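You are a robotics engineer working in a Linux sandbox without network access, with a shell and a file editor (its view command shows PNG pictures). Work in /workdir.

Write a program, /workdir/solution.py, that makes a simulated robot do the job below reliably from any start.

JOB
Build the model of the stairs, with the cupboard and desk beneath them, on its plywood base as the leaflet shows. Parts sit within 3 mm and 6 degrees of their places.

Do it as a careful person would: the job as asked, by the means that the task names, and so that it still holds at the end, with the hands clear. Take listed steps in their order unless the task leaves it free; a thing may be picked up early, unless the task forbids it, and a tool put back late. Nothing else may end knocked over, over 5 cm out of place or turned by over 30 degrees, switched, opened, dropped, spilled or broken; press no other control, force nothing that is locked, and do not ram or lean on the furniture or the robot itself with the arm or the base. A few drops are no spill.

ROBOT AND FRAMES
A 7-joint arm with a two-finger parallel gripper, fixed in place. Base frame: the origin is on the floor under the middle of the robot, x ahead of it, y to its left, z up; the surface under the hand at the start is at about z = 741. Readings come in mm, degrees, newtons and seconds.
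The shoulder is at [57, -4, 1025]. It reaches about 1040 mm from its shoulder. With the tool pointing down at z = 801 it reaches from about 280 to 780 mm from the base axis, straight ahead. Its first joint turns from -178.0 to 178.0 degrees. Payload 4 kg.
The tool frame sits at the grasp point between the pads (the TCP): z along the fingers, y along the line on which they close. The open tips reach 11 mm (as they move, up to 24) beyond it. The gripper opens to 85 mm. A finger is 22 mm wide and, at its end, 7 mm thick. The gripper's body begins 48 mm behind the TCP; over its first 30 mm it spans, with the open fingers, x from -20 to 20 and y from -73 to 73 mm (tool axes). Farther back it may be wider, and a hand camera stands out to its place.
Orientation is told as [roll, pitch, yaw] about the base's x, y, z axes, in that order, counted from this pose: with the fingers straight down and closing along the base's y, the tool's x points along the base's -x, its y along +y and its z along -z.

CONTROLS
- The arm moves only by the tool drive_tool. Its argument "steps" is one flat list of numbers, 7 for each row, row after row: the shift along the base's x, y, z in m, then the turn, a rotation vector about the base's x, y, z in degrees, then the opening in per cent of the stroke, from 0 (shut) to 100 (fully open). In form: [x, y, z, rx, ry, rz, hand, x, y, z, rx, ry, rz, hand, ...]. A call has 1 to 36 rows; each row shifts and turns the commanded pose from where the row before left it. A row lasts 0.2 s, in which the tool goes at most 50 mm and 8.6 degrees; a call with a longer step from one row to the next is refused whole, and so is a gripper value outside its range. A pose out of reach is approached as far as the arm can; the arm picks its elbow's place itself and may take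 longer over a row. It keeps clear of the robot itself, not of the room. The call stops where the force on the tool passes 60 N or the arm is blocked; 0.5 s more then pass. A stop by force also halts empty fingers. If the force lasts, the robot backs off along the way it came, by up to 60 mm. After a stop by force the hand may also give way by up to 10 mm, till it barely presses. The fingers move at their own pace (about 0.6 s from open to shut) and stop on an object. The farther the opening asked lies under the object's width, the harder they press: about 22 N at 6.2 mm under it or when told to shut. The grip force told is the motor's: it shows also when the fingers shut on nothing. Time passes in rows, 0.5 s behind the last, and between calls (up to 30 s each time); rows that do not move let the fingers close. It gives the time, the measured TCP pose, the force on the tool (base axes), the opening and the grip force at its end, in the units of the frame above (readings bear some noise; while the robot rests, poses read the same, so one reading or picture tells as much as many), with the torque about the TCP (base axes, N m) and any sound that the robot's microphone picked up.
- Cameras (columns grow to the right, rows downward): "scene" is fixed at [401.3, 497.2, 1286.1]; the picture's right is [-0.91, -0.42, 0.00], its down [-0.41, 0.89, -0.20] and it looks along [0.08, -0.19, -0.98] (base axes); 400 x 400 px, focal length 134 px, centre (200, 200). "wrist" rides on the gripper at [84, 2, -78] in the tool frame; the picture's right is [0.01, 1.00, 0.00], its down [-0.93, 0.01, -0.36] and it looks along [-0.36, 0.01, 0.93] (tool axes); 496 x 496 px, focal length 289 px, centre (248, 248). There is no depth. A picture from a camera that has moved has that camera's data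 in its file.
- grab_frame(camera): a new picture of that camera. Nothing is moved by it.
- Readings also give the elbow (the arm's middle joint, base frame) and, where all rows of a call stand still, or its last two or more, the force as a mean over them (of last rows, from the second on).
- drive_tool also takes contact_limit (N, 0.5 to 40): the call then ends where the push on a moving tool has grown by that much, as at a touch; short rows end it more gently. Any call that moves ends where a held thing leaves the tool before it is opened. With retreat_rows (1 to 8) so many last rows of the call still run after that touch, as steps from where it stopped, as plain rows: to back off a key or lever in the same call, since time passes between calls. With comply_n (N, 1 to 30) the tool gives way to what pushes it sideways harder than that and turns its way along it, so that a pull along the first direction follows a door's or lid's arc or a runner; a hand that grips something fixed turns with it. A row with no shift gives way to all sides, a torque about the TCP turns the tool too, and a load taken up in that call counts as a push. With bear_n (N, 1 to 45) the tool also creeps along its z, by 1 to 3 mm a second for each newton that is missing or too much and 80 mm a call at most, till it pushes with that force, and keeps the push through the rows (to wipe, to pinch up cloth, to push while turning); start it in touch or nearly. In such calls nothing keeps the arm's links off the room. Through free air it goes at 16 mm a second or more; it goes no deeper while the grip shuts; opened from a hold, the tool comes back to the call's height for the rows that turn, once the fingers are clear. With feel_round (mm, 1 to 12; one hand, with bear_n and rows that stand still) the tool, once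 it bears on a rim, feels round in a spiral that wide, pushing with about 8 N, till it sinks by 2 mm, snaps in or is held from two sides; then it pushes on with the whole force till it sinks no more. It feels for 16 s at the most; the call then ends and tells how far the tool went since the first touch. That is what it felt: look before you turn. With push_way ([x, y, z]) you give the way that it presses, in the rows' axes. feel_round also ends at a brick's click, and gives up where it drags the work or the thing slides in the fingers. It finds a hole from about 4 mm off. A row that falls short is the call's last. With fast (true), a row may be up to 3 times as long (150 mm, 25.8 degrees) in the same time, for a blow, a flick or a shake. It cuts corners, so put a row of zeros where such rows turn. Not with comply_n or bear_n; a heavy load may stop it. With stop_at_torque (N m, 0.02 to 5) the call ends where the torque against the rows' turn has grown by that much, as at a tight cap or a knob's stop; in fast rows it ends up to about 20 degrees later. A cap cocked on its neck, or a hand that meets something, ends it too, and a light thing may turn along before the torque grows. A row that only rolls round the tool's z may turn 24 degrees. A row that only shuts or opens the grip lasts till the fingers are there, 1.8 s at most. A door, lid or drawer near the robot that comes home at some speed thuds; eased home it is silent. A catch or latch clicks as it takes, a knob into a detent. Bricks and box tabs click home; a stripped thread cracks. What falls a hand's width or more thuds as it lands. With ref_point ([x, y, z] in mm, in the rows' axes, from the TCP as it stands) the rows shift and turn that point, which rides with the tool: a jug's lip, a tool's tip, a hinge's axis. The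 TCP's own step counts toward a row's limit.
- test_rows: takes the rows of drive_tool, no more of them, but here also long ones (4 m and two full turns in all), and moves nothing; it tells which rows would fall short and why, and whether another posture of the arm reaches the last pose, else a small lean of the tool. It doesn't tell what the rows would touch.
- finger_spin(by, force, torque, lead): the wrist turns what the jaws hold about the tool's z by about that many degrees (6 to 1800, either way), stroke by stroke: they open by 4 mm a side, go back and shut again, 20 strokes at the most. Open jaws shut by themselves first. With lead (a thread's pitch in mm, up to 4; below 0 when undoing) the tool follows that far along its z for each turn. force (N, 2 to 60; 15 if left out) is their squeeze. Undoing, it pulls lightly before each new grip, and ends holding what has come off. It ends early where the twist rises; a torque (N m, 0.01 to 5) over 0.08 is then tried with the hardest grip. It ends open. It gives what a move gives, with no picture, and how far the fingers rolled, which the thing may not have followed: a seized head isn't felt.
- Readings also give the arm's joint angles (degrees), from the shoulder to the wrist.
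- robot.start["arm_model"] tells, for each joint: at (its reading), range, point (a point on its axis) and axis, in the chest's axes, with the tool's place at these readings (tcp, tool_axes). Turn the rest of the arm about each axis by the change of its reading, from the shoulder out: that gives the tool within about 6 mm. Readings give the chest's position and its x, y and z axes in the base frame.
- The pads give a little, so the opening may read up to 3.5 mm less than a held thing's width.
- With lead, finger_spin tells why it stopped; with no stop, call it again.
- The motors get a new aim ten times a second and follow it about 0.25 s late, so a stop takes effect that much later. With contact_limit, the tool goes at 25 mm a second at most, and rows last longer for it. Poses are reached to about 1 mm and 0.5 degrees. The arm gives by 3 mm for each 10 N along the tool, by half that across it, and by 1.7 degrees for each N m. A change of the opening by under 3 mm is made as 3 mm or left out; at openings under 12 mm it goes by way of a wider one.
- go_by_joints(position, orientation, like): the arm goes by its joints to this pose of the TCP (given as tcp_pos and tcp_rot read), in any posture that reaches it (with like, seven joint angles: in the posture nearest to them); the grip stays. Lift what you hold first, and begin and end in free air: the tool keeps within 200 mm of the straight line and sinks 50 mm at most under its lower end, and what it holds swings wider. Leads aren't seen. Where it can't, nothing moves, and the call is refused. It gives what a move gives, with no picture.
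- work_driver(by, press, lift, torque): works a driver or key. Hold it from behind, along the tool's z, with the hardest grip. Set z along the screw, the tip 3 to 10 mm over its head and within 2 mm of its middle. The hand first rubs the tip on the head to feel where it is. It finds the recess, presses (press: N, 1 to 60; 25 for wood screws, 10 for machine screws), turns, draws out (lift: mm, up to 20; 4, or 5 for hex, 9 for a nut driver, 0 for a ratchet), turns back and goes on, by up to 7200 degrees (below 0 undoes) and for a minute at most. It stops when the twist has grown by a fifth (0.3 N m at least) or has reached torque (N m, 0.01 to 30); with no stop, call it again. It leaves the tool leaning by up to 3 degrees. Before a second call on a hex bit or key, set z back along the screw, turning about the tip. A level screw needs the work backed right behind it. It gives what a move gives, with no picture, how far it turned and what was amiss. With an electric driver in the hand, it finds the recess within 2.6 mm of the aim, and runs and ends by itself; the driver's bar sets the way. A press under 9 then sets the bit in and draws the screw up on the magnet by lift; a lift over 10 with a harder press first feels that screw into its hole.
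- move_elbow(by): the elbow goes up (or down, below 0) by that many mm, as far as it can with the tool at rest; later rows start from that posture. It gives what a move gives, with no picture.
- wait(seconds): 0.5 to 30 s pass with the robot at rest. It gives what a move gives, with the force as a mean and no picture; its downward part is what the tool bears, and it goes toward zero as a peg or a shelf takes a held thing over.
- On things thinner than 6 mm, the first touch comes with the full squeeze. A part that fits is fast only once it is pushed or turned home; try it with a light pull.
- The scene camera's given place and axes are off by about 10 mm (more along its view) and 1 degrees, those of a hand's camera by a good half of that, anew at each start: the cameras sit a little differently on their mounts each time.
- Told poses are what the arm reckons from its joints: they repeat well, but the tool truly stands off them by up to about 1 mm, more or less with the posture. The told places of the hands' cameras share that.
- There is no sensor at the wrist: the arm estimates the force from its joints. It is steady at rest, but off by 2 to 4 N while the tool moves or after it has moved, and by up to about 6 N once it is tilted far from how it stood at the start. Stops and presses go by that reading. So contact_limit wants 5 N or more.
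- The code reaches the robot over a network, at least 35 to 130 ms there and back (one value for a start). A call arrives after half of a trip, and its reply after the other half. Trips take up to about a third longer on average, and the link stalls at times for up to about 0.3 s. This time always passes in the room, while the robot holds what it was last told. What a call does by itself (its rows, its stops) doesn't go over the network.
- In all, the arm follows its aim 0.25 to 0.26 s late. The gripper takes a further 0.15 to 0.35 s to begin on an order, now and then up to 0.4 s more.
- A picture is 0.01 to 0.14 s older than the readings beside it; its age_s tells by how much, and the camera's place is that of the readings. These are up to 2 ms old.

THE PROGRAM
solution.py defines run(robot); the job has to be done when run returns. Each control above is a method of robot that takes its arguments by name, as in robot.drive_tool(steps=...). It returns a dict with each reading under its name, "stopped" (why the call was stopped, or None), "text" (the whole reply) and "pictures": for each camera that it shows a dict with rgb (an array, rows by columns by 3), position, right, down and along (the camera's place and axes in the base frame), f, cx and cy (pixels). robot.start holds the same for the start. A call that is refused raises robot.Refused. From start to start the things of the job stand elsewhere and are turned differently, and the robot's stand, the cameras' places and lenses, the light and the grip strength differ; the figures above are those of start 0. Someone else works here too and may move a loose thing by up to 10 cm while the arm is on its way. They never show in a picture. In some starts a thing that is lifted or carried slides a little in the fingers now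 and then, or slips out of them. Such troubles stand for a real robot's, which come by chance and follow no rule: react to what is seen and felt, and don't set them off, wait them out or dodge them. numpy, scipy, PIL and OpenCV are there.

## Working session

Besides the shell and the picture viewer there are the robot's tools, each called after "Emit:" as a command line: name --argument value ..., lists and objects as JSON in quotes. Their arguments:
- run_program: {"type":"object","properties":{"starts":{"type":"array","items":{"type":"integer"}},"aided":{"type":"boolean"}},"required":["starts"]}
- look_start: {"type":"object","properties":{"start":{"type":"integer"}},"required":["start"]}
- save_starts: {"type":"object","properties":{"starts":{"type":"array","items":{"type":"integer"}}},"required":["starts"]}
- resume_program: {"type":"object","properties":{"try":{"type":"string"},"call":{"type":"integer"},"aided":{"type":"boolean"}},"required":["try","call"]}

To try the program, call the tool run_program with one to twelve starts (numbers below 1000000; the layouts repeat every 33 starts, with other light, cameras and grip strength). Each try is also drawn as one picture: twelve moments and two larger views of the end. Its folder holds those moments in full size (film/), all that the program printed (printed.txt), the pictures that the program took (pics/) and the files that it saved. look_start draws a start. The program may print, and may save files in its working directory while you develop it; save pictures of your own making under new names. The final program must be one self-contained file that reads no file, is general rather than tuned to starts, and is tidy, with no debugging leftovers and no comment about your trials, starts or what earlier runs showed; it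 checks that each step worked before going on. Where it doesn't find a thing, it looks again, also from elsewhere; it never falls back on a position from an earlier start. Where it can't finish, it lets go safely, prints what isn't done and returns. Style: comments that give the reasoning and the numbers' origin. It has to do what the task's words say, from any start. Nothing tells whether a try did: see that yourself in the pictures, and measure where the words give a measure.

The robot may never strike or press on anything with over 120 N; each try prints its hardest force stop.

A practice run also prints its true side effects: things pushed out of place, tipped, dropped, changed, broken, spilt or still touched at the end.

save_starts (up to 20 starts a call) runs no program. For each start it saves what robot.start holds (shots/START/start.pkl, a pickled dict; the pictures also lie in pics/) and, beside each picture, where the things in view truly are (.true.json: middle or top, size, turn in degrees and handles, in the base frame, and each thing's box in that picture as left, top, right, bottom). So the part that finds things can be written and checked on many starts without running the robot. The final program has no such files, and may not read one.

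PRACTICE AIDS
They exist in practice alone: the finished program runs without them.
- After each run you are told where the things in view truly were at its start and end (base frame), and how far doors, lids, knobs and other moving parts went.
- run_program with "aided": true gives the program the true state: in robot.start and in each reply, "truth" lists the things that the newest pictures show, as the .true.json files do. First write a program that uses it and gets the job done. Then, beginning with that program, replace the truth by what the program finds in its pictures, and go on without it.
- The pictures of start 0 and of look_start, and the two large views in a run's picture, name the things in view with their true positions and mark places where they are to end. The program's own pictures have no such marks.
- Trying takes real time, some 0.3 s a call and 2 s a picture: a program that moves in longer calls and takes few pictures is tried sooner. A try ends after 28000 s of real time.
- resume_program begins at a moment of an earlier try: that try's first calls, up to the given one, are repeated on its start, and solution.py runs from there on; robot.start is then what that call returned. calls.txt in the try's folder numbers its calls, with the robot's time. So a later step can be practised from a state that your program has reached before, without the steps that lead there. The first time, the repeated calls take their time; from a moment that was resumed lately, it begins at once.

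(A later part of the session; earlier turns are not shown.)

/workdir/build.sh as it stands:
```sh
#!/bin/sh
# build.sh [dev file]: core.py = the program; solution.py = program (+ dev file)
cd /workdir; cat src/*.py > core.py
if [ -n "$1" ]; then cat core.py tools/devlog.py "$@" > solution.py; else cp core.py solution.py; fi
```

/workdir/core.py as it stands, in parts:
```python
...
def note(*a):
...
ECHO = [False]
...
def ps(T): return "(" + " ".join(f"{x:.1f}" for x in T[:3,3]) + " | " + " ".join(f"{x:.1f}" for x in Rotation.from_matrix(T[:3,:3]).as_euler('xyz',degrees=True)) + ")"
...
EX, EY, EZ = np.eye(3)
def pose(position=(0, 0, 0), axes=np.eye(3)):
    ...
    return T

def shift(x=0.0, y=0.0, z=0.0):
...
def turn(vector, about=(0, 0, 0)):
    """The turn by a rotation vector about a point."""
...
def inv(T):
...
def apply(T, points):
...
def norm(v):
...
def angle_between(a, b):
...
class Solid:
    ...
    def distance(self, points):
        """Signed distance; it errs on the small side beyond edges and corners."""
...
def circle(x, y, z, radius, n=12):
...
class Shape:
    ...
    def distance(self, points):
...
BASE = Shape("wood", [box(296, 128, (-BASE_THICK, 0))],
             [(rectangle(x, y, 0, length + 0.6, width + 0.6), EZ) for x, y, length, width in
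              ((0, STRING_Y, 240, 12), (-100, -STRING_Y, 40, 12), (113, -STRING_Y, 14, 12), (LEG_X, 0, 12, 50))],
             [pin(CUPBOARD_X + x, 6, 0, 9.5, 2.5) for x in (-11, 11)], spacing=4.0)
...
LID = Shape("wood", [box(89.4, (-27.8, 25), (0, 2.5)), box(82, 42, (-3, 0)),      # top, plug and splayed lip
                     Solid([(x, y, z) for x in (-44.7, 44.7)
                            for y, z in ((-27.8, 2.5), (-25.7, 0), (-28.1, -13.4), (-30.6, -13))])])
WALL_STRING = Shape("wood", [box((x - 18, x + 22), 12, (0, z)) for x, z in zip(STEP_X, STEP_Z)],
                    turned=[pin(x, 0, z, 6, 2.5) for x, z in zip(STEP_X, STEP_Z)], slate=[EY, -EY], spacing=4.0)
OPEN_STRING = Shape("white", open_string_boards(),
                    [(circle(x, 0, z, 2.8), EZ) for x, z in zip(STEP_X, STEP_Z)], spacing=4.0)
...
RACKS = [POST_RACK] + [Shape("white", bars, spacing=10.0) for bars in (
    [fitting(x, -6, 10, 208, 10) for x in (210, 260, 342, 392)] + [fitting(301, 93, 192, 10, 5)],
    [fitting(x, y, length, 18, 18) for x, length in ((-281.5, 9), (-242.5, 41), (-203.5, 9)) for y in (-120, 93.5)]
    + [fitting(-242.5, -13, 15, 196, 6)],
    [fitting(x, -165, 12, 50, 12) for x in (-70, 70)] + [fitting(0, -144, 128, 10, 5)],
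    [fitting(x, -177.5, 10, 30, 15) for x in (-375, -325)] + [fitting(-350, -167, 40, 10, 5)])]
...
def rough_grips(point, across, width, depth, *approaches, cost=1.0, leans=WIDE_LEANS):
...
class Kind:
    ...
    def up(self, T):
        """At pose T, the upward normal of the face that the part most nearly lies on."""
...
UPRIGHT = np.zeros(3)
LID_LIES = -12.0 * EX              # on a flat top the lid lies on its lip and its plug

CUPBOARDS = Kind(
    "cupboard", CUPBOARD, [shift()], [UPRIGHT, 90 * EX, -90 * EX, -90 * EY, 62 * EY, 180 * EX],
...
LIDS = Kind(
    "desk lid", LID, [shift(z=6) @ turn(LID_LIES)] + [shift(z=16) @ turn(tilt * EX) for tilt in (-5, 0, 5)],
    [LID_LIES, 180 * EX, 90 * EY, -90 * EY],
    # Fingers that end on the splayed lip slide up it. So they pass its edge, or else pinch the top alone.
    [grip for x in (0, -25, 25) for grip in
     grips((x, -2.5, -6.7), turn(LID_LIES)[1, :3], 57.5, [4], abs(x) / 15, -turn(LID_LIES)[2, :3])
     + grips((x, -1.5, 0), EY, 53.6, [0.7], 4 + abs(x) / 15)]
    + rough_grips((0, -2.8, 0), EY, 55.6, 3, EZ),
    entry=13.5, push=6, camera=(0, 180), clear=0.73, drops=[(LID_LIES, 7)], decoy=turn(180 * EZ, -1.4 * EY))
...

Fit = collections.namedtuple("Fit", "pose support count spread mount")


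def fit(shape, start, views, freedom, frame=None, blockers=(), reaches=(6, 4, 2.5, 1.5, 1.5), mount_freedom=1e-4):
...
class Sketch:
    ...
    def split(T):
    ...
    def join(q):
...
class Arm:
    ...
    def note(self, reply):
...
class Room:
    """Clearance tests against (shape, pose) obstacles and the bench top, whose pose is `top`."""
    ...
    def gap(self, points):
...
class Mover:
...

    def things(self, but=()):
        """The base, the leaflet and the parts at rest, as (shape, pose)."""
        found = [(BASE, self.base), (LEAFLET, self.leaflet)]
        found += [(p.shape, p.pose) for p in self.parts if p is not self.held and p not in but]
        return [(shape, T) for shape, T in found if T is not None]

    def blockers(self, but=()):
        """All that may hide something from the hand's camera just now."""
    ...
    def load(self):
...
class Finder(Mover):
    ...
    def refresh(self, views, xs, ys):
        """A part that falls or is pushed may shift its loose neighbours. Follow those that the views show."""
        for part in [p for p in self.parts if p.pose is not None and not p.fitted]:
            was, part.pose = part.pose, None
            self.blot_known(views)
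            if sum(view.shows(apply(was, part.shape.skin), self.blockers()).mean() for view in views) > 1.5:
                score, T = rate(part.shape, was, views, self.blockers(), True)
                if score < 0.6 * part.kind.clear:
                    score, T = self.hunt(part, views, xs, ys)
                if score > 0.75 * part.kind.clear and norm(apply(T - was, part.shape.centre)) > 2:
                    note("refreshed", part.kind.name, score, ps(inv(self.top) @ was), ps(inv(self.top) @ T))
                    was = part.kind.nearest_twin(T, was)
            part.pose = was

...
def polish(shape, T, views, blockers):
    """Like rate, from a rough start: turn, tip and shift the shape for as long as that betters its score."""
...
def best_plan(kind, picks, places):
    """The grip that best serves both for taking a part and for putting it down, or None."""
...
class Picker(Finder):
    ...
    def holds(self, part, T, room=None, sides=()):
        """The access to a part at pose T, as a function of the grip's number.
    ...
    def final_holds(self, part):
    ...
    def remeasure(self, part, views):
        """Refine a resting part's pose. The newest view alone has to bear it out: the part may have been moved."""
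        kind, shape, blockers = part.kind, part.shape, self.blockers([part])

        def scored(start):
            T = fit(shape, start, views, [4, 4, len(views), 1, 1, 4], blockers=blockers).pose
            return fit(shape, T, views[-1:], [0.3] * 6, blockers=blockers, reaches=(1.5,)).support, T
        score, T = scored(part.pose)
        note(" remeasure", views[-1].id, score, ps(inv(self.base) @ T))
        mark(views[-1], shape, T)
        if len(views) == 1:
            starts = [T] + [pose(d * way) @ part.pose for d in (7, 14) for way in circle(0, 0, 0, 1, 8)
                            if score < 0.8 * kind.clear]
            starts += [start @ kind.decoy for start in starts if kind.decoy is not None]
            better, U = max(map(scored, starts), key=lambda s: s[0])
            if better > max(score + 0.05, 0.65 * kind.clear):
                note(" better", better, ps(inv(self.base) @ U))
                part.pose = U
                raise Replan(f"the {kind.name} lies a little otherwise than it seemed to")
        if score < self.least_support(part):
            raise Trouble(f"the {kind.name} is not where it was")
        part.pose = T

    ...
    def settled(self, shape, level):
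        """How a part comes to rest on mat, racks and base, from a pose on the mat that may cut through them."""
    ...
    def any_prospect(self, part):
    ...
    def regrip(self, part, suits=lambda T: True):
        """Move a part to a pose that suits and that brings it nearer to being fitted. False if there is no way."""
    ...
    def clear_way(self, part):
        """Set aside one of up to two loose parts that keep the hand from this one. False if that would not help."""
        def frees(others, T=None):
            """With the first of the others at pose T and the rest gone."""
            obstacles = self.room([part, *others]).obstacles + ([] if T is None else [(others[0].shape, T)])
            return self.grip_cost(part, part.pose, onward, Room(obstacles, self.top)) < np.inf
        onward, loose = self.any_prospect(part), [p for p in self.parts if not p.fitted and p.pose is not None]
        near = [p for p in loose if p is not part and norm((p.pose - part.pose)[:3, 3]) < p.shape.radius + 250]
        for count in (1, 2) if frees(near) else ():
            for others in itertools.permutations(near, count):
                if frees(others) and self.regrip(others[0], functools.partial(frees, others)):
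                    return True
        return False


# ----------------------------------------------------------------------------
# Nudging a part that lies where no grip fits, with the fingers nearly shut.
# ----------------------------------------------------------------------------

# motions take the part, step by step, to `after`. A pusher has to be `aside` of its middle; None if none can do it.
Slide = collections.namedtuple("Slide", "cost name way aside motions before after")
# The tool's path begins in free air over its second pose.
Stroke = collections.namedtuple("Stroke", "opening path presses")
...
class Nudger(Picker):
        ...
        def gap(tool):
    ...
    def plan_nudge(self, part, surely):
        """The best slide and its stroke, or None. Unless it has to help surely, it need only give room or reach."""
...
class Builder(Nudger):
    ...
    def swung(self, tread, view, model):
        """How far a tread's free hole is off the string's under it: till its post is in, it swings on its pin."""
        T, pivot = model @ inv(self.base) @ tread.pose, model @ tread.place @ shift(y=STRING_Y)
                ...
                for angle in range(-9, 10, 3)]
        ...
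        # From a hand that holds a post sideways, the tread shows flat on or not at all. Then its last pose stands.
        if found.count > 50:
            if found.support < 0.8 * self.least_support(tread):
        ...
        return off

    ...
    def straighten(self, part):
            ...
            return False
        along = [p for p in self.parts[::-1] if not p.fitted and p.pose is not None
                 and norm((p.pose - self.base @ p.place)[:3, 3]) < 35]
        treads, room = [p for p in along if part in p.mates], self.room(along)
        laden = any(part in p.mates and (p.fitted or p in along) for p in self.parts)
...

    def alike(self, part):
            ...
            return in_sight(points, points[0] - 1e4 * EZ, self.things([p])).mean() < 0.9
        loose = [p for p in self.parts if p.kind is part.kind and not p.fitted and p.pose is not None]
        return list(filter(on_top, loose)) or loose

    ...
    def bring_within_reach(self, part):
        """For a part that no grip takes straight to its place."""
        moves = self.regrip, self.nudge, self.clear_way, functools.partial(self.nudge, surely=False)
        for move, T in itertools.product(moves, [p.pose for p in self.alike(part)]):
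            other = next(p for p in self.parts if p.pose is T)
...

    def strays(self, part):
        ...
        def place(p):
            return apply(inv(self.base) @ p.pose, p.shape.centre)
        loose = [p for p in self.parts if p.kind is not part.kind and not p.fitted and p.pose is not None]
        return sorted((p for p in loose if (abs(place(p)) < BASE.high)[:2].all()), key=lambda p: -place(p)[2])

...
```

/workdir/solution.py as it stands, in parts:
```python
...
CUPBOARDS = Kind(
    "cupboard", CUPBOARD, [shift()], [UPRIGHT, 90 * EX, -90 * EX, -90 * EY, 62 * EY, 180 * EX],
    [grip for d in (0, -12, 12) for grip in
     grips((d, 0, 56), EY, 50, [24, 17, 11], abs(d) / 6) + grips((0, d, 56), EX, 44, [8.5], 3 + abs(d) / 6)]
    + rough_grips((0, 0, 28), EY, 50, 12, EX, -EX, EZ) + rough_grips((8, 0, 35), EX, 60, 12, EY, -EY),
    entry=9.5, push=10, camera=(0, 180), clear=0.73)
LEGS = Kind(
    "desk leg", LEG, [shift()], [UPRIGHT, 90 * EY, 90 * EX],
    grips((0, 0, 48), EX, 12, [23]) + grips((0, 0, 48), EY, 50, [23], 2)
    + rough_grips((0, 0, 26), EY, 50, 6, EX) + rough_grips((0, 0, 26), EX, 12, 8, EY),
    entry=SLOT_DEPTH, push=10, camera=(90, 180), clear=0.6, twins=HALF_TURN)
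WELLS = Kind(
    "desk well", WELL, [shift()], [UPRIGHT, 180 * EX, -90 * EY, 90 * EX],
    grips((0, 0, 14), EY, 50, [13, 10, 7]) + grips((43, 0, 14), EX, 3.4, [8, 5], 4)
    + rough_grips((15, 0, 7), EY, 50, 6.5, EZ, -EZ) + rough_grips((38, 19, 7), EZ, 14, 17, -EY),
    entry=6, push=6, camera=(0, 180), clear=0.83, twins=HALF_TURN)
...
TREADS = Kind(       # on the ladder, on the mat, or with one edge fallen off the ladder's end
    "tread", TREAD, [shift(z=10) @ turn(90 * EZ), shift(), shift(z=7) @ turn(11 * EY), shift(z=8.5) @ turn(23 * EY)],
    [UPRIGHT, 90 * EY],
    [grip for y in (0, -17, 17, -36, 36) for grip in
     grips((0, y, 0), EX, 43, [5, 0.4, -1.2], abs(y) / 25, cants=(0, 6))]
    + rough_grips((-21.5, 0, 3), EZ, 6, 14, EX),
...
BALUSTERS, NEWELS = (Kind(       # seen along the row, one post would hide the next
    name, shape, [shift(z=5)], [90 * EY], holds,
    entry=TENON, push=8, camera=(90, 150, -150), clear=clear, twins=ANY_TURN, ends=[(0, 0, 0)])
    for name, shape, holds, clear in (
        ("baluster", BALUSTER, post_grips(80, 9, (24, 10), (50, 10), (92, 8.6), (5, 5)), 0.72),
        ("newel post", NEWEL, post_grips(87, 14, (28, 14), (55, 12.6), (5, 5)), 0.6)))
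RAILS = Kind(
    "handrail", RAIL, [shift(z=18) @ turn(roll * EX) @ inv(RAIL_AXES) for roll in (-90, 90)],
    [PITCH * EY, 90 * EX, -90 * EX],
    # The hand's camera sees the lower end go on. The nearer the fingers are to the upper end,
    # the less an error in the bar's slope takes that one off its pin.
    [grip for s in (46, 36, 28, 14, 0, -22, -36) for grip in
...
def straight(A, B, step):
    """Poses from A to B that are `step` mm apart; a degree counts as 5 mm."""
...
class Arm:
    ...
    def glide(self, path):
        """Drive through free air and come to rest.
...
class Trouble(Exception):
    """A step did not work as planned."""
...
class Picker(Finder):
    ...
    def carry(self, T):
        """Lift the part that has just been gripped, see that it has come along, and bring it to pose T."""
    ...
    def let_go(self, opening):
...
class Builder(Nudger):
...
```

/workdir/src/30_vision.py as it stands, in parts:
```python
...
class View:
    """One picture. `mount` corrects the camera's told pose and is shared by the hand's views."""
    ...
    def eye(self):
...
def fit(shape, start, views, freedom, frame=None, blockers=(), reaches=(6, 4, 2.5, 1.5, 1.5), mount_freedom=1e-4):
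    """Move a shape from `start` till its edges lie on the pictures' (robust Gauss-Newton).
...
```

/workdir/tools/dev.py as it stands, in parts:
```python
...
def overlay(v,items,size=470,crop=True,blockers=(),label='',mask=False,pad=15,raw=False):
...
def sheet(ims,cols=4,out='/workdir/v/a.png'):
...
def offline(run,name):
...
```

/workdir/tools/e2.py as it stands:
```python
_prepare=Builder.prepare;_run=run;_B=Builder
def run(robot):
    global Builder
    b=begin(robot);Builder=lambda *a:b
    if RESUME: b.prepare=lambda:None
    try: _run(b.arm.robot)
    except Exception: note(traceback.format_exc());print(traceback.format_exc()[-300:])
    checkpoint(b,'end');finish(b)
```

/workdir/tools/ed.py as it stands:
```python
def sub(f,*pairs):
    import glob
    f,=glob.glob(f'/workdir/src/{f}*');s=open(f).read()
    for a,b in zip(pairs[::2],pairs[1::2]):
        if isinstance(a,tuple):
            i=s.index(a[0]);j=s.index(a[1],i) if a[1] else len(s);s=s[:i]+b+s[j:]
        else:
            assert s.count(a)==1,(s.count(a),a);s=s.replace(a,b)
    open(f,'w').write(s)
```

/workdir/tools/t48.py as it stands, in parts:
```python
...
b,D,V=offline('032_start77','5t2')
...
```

```bash
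cd /workdir/tools; sed -n 1,75p ../src/30_vision.py | grep -n -A22 "class View"; grep -h " shut [0-4]\." ../runs/03*/notes.txt | head; cat > t72.py <<'E'
from t71 import *
mount=np.eye(4)
W={int(g[0]):View(dict(json.load(open(f[:-3]+'json')),rgb=np.array(Image.open(f).convert('RGB'))),mount,opening=13 if int(g[0]) in (237,258,278,281,284,304,307,311,332,335,338,359) else 85) for f,g in zip(P,G)}
base=shift(363,430,790)@turn(-37*EZ)@shift(6,0,-28)
vs=[W[c] for c in (8,10,12,14,16,18,20,22)]
for k in range(3):
    f=fit(BASE,base,vs,[2,2,1e-3,1e-4,1e-4,1],pose(base[:3,3]),(),(14,10,6,4,2.5,1.5),[5,5,5,.7,.7,.7]);base=f.pose;mount[:]=mount@f.mount;print(f.support,ps(mount))
top=base@shift(z=-18)
def at(shape,c,R): T=R.copy();return pose(np.array(c)-apply(T,shape.centre))@T
ws=max((fit(WALL_STRING,at(WALL_STRING,(184,541,828),turn(a*EZ)),[W[c] for c in (271,273,275)],[3,3,3,3,3,3]) for a in (-127,53)),key=lambda f:f.support);print(ws.support,ps(inv(top)@ws.pose))
os_=at(OPEN_STRING,(114,579,823),turn(-126*EZ))
bl=[(BASE,base),(WALL_STRING,ws.pose),(OPEN_STRING,os_)]+[(r,base) for r in RACKS]
ims=[]
for hs,cs in (((271,273,275),(278,281,284)),((297,299,301),(304,307,311)),((327,329,332),(335,338))):
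    sc,T=max((polish(LID,top@shift(-177,y)@turn(a*EZ)@LIDS.faces[1],[W[c] for c in hs],bl) for a in (90,-90) for y in (-45,-25)),key=lambda s:s[0]);print(hs,sc,ps(inv(top)@T))
    for c in cs:
        def scored(start):
            U=fit(LID,start,[W[c]],[4,4,1,1,1,4],blockers=bl).pose;f=fit(LID,U,[W[c]],[.3]*6,blockers=bl,reaches=(1.5,));return f.support,U,f.count
        s,U,n=scored(T);st=[U]+[pose(d*w)@T for d in (7,14) for w in circle(0,0,0,1,8)];st+=[x@LIDS.decoy for x in st];b=max(map(scored,st),key=lambda s:s[0])
        print(' ',c,round(s,2),int(n),ps(inv(top)@U),round(b[0],2),int(b[2]),ps(inv(top)@b[1]))
        ims.append(overlay(W[c],[(LID,U),(LID,b[1])],blockers=bl,label=str(c),size=420))
sheet(ims,4)
E
OMP_NUM_THREADS=1 python3 t72.py
```

```text
27:class View:
28-    """One picture. `mount` corrects the camera's told pose and is shared by the hand's views."""
29-
30-    def __init__(self, picture, mount=np.eye(4), tool=None, opening=None):
31-        self.rgb, self.f = np.ascontiguousarray(picture["rgb"], np.uint8), float(picture["f"])
32-        self.middle = np.array([picture["cx"], picture["cy"]]) - 0.5    # pixel centres are whole numbers
33-        u, _, vt = np.linalg.svd(np.column_stack([picture[k] for k in ("right", "down", "along")]))
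34-        self.told, self.mount = pose(picture["position"], u @ vt), mount
35-        self.tool, self.opening = tool, opening
36-
37-    @property
38-    def camera(self):
39-        return self.told @ self.mount
40-
41-    @property
42-    def eye(self):
43-        return self.camera[:3, 3]
44-
45-    def pixels(self, local):
46-        return self.middle + self.f * local[..., :2] / np.maximum(local[..., 2:], 1.0)
47-
48-    def project(self, points):
49-        return self.pixels(apply(inv(self.camera), points))
 shut 3.60 (-0.5 -1.0 -0.0 | -0.0 -0.1 -0.1) [-0.2 -0.6  0.2] 46.20 0.00
 shut 3.60 (0.8 0.3 -0.8 | 0.0 0.1 -0.3) [1.5 1.6 2.3] 70.80 0.00
 shut 3.50 (0.6 0.2 -0.1 | 0.2 0.1 -0.3) [-0.1  0.   2.4] 69.60 0.00
 shut 3.60 (-0.0 -0.5 0.3 | 0.0 0.2 -0.1) [-0.3 -0.2  1.6] 46.00 0.00
 shut 3.50 (0.3 -0.5 0.2 | 0.2 -0.2 0.1) [-1.3  0.2  1.5] 69.30 0.00
 shut 3.50 (0.5 0.0 -0.1 | 0.2 -0.0 -0.3) [ 0.5  1.4 -0.3] 74.80 0.00
 shut 3.50 (-0.4 0.3 -0.4 | 0.1 -0.2 -0.3) [ 0.9 -0.4 -0.5] 74.70 0.00
 shut 3.70 (-0.9 -0.5 -1.1 | 0.1 0.0 -0.1) [-0.2 -0.2  2.2] 17.50 0.00
 shut 3.70 (-0.7 0.3 0.1 | 0.1 0.1 -0.0) [ 0.2 -0.6  0.7] 17.40 0.00
 shut 4.80 (-0.1 0.3 0.2 | -0.1 -0.2 0.1) [ 0.6 -4.2 -0.5] 19.30 0.00
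0.8579773832135049 (-5.2 1.7 -8.4 | 0.5 0.1 -0.8)
0.8577468845425373 (-5.2 1.7 -8.4 | 0.5 0.2 -0.9)
0.8577474172837847 (-5.2 1.7 -8.4 | 0.5 0.2 -0.9)
0.5861631218358577 (-215.1 -19.7 2.8 | -0.3 -0.1 -90.0)
(271, 273, 275) 0.7484031721598784 (-182.7 -48.2 3.1 | -179.4 0.3 -93.8)
  278 0.0 0 (-182.7 -48.2 3.1 | -179.4 0.3 -93.8) 0.96 2 (-175.3 -59.4 3.0 | -179.4 0.2 -92.5)
  281 0.59 106 (-183.3 -48.1 2.7 | 179.7 -0.0 -93.8) 0.59 106 (-183.5 -48.1 2.6 | 179.7 -0.0 -93.9)
  284 0.29 186 (-182.6 -48.5 3.2 | -179.9 -0.3 -93.9) 0.48 147 (-191.8 -47.4 2.7 | -178.6 -0.1 -94.2)
(297, 299, 301) 0.7573710203166784 (-185.7 -30.7 3.0 | -179.8 0.1 -88.3)
  304 0.0 0 (-185.7 -30.7 3.0 | -179.8 0.1 -88.3) 0.88 4 (-181.0 -19.3 3.0 | 179.8 -0.0 90.3)
  307 0.74 177 (-186.3 -30.6 2.4 | 179.9 0.1 -88.4) 0.74 177 (-186.3 -30.6 2.4 | 179.9 0.0 -88.4)
  311 0.71 154 (-186.1 -30.1 2.9 | 180.0 0.1 -88.3) 0.71 154 (-186.1 -30.1 2.8 | 180.0 0.1 -88.3)
(327, 329, 332) 0.7569302597159033 (-186.2 -59.3 3.1 | -179.6 0.2 -92.8)
  335 0.0 0 (-186.2 -59.3 3.1 | -179.6 0.2 -92.8) 0.82 31 (-192.3 -48.2 3.1 | 179.6 -0.1 90.0)
  338 0.26 66 (-186.5 -58.9 2.9 | -179.5 0.2 -92.5) 0.89 29 (-191.4 -58.3 3.1 | 179.6 -0.2 89.9)
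```

View /workdir/v/a.png

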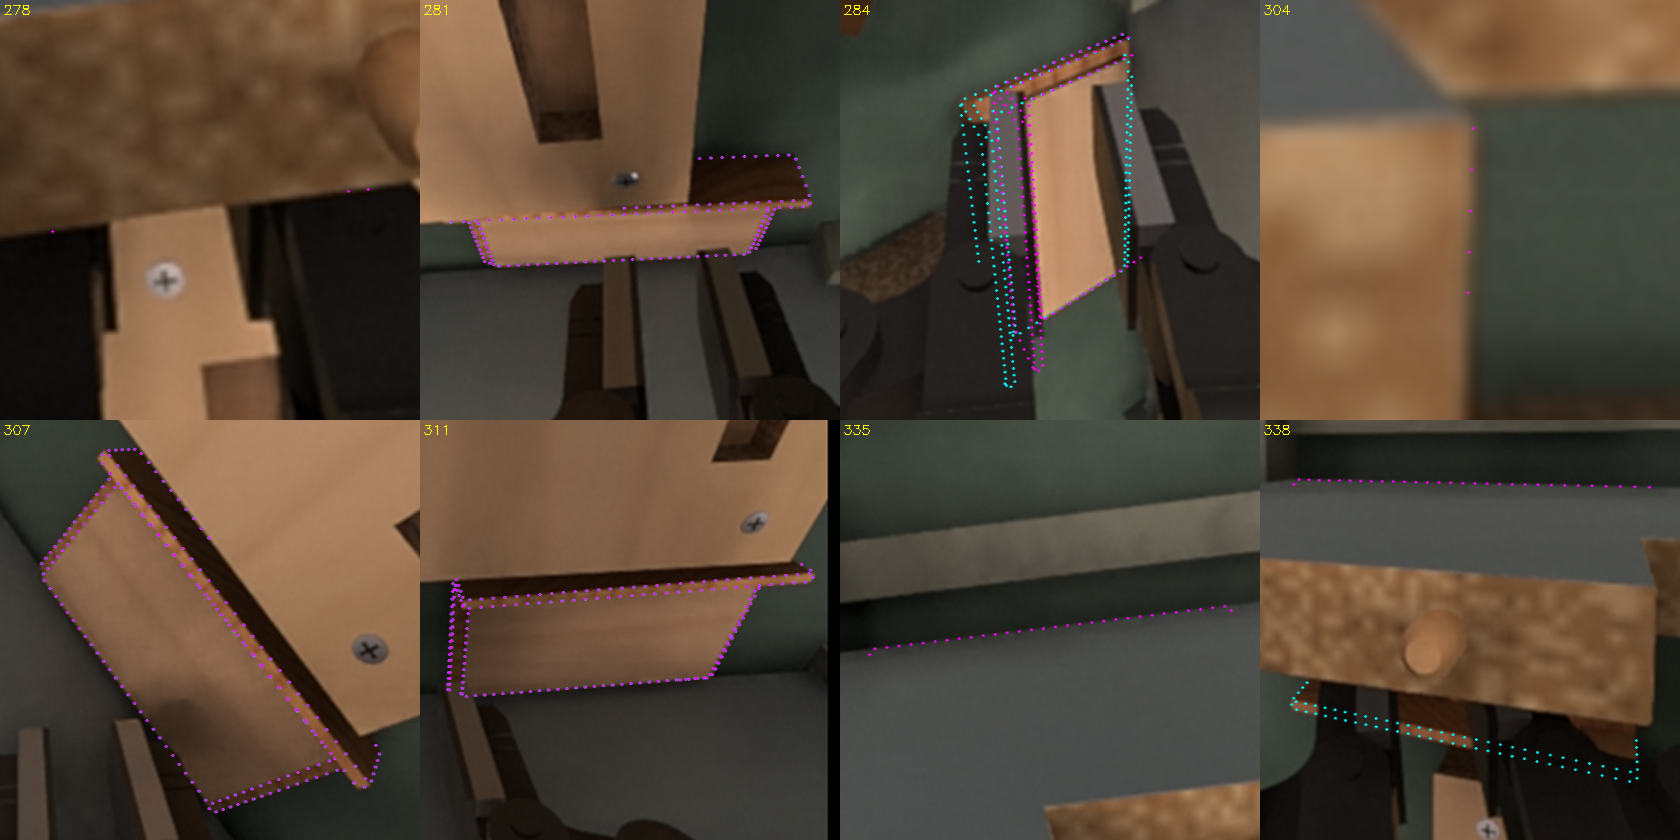

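```bash
cd /workdir/tools; cat > t73.py <<'E'
from dev import *
import core,collections,re
S=collections.defaultdict(list)
for run in ('039_start55','039_start2','039_start4','038_start26','038_start53','036_start104','036_start101'):
    D,V=load(run);ids={int(l.split()[1]) for l in open(f'../runs/{run}/notes.txt') if l.startswith(' remeasure')};seen=set()
    for i,name,T in D['marks']:
        if i in ids and i not in seen:
            seen.add(i);sh=getattr(core,name);S[name].append(int(fit(sh,T,[V[i]],[.3]*6,blockers=[(r,D['base']) for r in RACKS+[BASE]],reaches=(1.5,)).count));V[i]=None
for k,v in S.items(): print(k,len(v),sorted(v)[:8],int(np.median(v)))
E
OMP_NUM_THREADS=1 python3 t73.py
```

```text
BALUSTER 78 [57, 61, 65, 65, 65, 66, 66, 66] 75
NEWEL 41 [88, 91, 92, 93, 96, 100, 100, 100] 105
CUPBOARD 22 [108, 138, 146, 155, 156, 156, 158, 168] 173
LEG 18 [66, 66, 67, 68, 68, 69, 69, 69] 78
WELL 20 [175, 193, 194, 195, 197, 198, 200, 204] 206
LID 16 [107, 115, 116, 116, 117, 119, 119, 120] 121
WALL_STRING 14 [132, 139, 140, 153, 155, 163, 172, 218] 195
OPEN_STRING 18 [156, 156, 157, 158, 174, 176, 187, 217] 247
TREAD 92 [108, 108, 109, 109, 112, 112, 113, 114] 125
RAIL 30 [112, 128, 129, 129, 131, 131, 135, 136] 155
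```

```bash
cd /workdir/tools; python3 - <<'E'
from ed import sub
sub('30','''Fit = collections.namedtuple("Fit", "pose support count spread mount")
''','''Fit = collections.namedtuple("Fit", "pose support count spread mount")
FEW_POINTS = 45       # a fit on fewer tells nothing; the smallest part shows about 70 when it is in plain view
''')
sub('90','if found.count > 50:','if found.count > FEW_POINTS:')
sub('80',('''        kind, shape, blockers = part.kind, part.shape, self.blockers([part])

        def scored(start):''','''        score, T = scored(part.pose)'''),'''        kind, shape, blockers = part.kind, part.shape, self.blockers([part])

        def newest(T):
            return fit(shape, T, views[-1:], [0.3] * 6, blockers=blockers, reaches=(1.5,))
        shown = newest(part.pose).count
        if shown < FEW_POINTS:        # something hides it from here
            note(" remeasure HIDDEN", views[-1].id, shown)
            return

        def scored(start):
            T = fit(shape, start, views, [4, 4, len(views), 1, 1, 4], blockers=blockers).pose
            found = newest(T)
            return found.support * (found.count > 0.6 * shown), T
''')
sub('25','''    + rough_grips((0, -2.8, 0), EY, 55.6, 3, EZ),''','''    # On its back it may leave no room beside it, but then its lip stands up.
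    + [grip for x in (0, -20, 20, -38, 38) for grip in
       rough_grips((x, -2.8, 0), EY, 55.6, 3, EZ, cost=1 + abs(x) / 10)
       + rough_grips((x, -29.3, -13.2), LIP_AXES[:3, 1], 2.5, 7, LIP_AXES[:3, 2], cost=3 + abs(x) / 15)],''',
'''LID_LIES = -12.0 * EX              # on a flat top the lid lies on its lip and its plug
''','''LID_LIES = -12.0 * EX              # on a flat top the lid lies on its lip and its plug
LIP_AXES = turn(-10.2 * EX)        # z up the lid's splayed lip
''')
E
cd ..; cat src/*.py > core.py; cd tools; cat > t74.py <<'E'
# offline: the planner's chain of moves for a part lying at given poses, with ideal outcomes
from dev import *
import core
ECHO[0]=False
def chain(run,k,T_of,limit=7):
    b,D,V=CACHE.get(run) or CACHE.setdefault(run,offline(run,'0')[:2]+(None,))
    c=D['check'][str(k)]
    for p,(T,f) in zip(b.parts,c['parts']): p.pose,p.fitted=T,f
    b.tries=collections.Counter();p=b.parts[k];p.pose=T_of(b,p);out=[]
    if Room(b.things([p])[1:],b.top).gap(apply(p.pose,p.shape.cloud))<0: return 'x'
    def pick(q,plan): b.tries[id(plan.grip)]+=1;out.append(('G%.0f'%plan.grip.width) if q is p else q.kind.name[:4])
    def nudge(q,surely=True):
        r=b.plan_nudge(q,surely)
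        if r: b.tries[r[0].name,r[1].presses]+=1;q.pose=r[0].after;out.append(('drag' if r[1].presses else 'push')+'?'*(not surely))
        return bool(r)
    b.pick,b.nudge,b.carry,b.set_down=pick,nudge,lambda *a:0,lambda *a:0
    t=time.time()
    for _ in range(limit):
        if best_plan(p.kind,b.holds(p,p.pose),b.final_holds(p)): return ' '.join(out)+' OK %.0fs'%(time.time()-t)
        b.alike=lambda q:[q]
        try: b.bring_within_reach(p)
        except Stuck: break
    return ' '.join(out)+' FAIL %.0fs'%(time.time()-t)
CACHE={}
if __name__=='__main__':
    run=sys.argv[1]
    for face in map(int,sys.argv[2]):
      for yaw in (-90,90):
        for x,y in ((-181,-45),(-180,20),(-168,10),(-168,-50)):
            print(face,yaw,x,y,chain(run,3,lambda b,p:b.settled(LID,b.top@shift(x,y)@turn(yaw*EZ)@LIDS.faces[face]@shift(y=2.8))),flush=True)
E
export OMP_NUM_THREADS=1; (timeout 560 python3 t74.py 036_start104 1 > /tmp/a1.txt 2>&1 &) ; timeout 560 python3 t74.py 036_start104 0; cat /tmp/a1.txt
```

```text
0 -90 -181 -45 drag? wall OK 29s
0 -90 -180 20 drag? drag? push? push? drag? drag? push? FAIL 67s
0 -90 -168 10 wall OK 20s
0 -90 -168 -50 wall OK 22s
0 90 -181 -45 x
0 90 -180 20 x
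0 90 -168 10 push OK 8s
0 90 -168 -50 push OK 7s
1 -90 -181 -45 G2 G2 OK 55s
```

```bash
cd /workdir/tools; sleep 200; cat /tmp/a1.txt; pgrep -af t74; cmp ../solution.py ../final_040.py && echo same; python3 - <<'E'
from dev import *
for k in (CUPBOARDS,LEGS,WELLS,LIDS,TREADS,RAILS,BALUSTERS): print(k.name,len(k.grips))
E
```

```text
1 -90 -181 -45 G2 G2 OK 55s
1 -90 -180 20 drag G2 G2 OK 100s
1 -90 -168 10 G2 OK 10s
1 -90 -168 -50 push G2 OK 82s
1 90 -181 -45 wall G56 OK 97s
1 90 -180 20 wall G2 OK 89s
18554 timeout 560 python3 t74.py 036_start104 1
same
cupboard 258
desk leg 64
desk well 124
desk lid 264
tread 648
handrail 438
baluster 90
```

```bash
cd /workdir/tools; pkill -f t74.py; python3 - <<'E'
from ed import sub
sub('80','''        onward, loose = self.any_prospect(part), [p for p in self.parts if not p.fitted and p.pose is not None]
        near = [p for p in loose if p is not part and norm((p.pose - part.pose)[:3, 3]) < p.shape.radius + 250]
''','''        onward = self.any_prospect(part)
        near = [p for p in self.loose() if p is not part and norm((p.pose - part.pose)[:3, 3]) < p.shape.radius + 250]
''',
'''                if frees(others) and self.regrip(others[0], functools.partial(frees, others)):
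                    return True
        return False
''','''                if frees(others) and self.regrip(others[0], functools.partial(frees, others)):
                    return True
        return False

    def make_room(self, part):
        """Take a loose part out of the room that the hand needs round this one, though that alone does not free it."""
        def gap(other, T):
            return other.shape.distance(apply(inv(T) @ part.pose, part.shape.cloud)).min()
        near = [p for p in self.loose() if p is not part and gap(p, p.pose) < 50]
        return any(self.regrip(other, lambda T: gap(other, T) > 100)
                   for other in sorted(near, key=lambda p: gap(p, p.pose)))
''')
sub('60','''    def things(self, but=()):''','''    def loose(self):
        return [p for p in self.parts if not p.fitted and p.pose is not None]

    def things(self, but=()):''')
sub('70','for part in [p for p in self.parts if p.pose is not None and not p.fitted]:','for part in self.loose():')
sub('90','''        along = [p for p in self.parts[::-1] if not p.fitted and p.pose is not None
                 and norm((p.pose - self.base @ p.place)[:3, 3]) < 35]
''','''        along = [p for p in self.loose()[::-1] if norm((p.pose - self.base @ p.place)[:3, 3]) < 35]
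''',
'''        loose = [p for p in self.parts if p.kind is part.kind and not p.fitted and p.pose is not None]
''','''        loose = [p for p in self.loose() if p.kind is part.kind]
''',
'''        loose = [p for p in self.parts if p.kind is not part.kind and not p.fitted and p.pose is not None]
''','''        loose = [p for p in self.loose() if p.kind is not part.kind]
''',
'''        """For a part that no grip takes straight to its place."""
        moves = self.regrip, self.nudge, self.clear_way, functools.partial(self.nudge, surely=False)
''','''        """For a part that no grip takes straight to its place. Moves that surely help come before those that may."""
        moves = [self.regrip, self.nudge, self.clear_way, functools.partial(self.nudge, surely=False)]
        moves.insert(3 if self.tries.total() > 2 else 4, self.make_room)
''')
E
cd ..; cat src/*.py > core.py; cd tools; cat > t75.py <<'E'
from t74 import *
# random landings of the first four parts round the base's low end and the string rack
rng=np.random.default_rng(int(sys.argv[1]))
for n in range(400):
    run=rng.choice(sys.argv[2:]);k=int(rng.integers(4));x,y,yaw=rng.uniform(-215,-140),rng.uniform(-150,130),rng.uniform(-180,180);u=rng.random()
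    if rng.random()<.5: yaw=round(yaw/90)*90+rng.normal()*6
    info=[]
    def T_of(b,p):
        f=int(u*(2 if k>=2 else len(p.kind.faces)));T=b.settled(p.shape,b.top@shift(x,y)@turn(yaw*EZ)@p.kind.faces[f]);info.extend([f,round(angle_between(p.kind.up(T),EZ))]);return T
    r=chain(run,k,T_of,9)
    if r!='x': print(run,k,*info,round(x),round(y),round(yaw),r,flush=True)
E
export OMP_NUM_THREADS=1; (timeout 1700 python3 t75.py 1 036_start104 038_start53 038_start57 > /tmp/a1.txt 2>&1 &) ; timeout 1700 python3 t75.py 2 038_start54 038_start56 038_start59 > /tmp/a2.txt 2>&1; cat /tmp/a1.txt /tmp/a2.txt
```

```text
Still running in the background as job /tmp/bash_jobs.1000/9674d7323053 (pid 18596).
```

```bash
cat /tmp/a1.txt /tmp/a2.txt | wc -l; cat /tmp/a1.txt /tmp/a2.txt | grep -E "FAIL|\?|Error|wall"
```

```text
133
038_start57 1 0 23 -203 122 6 wall open G12 OK 67s
038_start53 0 1 0 -186 7 6 push? push? wall open G60 OK 109s
038_start53 1 2 0 -163 1 190 push? open G12 OK 70s
036_start104 2 1 0 -152 -89 -5 wall G50 G50 OK 46s
038_start53 3 0 21 -180 43 131 push? drag OK 23s
038_start56 3 1 23 -169 31 66 wall open G56 G56 OK 170s
038_start56 3 0 0 -182 25 -87 drag? open OK 31s
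038_start56 0 1 0 -204 8 184 wall open G60 G60 OK 67s
038_start56 3 1 21 -181 4 72 wall open G2 OK 120s
038_start56 1 1 22 -180 71 -99 push? drag? push? drag G50 OK 95s
```

```bash
cd /workdir; pkill -f t75.py; cat > tools/e11.py <<'E'
# stages the lid in the gap at the base's low end (practice of the recovery only); the build ends after the strings
_work=Builder.work_on;_steps=leaflet_steps
def work_on(self,p):
    arm=self.arm
    if p.kind is TREADS: raise SystemError('staged end')
    if p.kind is not LIDS or getattr(p,'staged',0): return _work(self,p)
    rng=np.random.default_rng(int(abs(self.base[0,3])*1000));face=int(rng.random()<.8)
    x,y,yaw=rng.uniform(-178,-160),rng.uniform(-40,30),rng.choice([-90,-90,90])+rng.normal()*4
    for dz,dx in ((3,0),(12,0),(20,6),(25,14),(30,22)):
        T=self.top@shift(dx,0,dz)@inv(self.top)@self.settled(LID,self.top@shift(x,y)@turn(yaw*EZ)@LIDS.faces[face]@shift(y=2.8));goal=self.holds(p,T)
        if any(goal(k).cost<np.inf for k in range(len(LIDS.grips))): break
    plan=best_plan(LIDS,self.holds(p,p.pose),goal)
    if plan:
        self.pick(p,plan);self.carry(shift(z=25)@T);arm.glide(straight(arm.aim,T@inv(self.in_hand),6));self.let_go(plan.place.opening)
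        p.staged=1;self.tries.clear();note('STAGED',ps(inv(self.top)@T));raise Trouble('STAGED')
    self.final_holds=lambda q:goal
    try:
        if not self.regrip(p): p.staged=1;note('STAGED not')
    finally: del self.final_holds
Builder.work_on=work_on
E
./build.sh tools/e2.py tools/e11.py; python3 -c "import solution"
```

```text
(no output)
```

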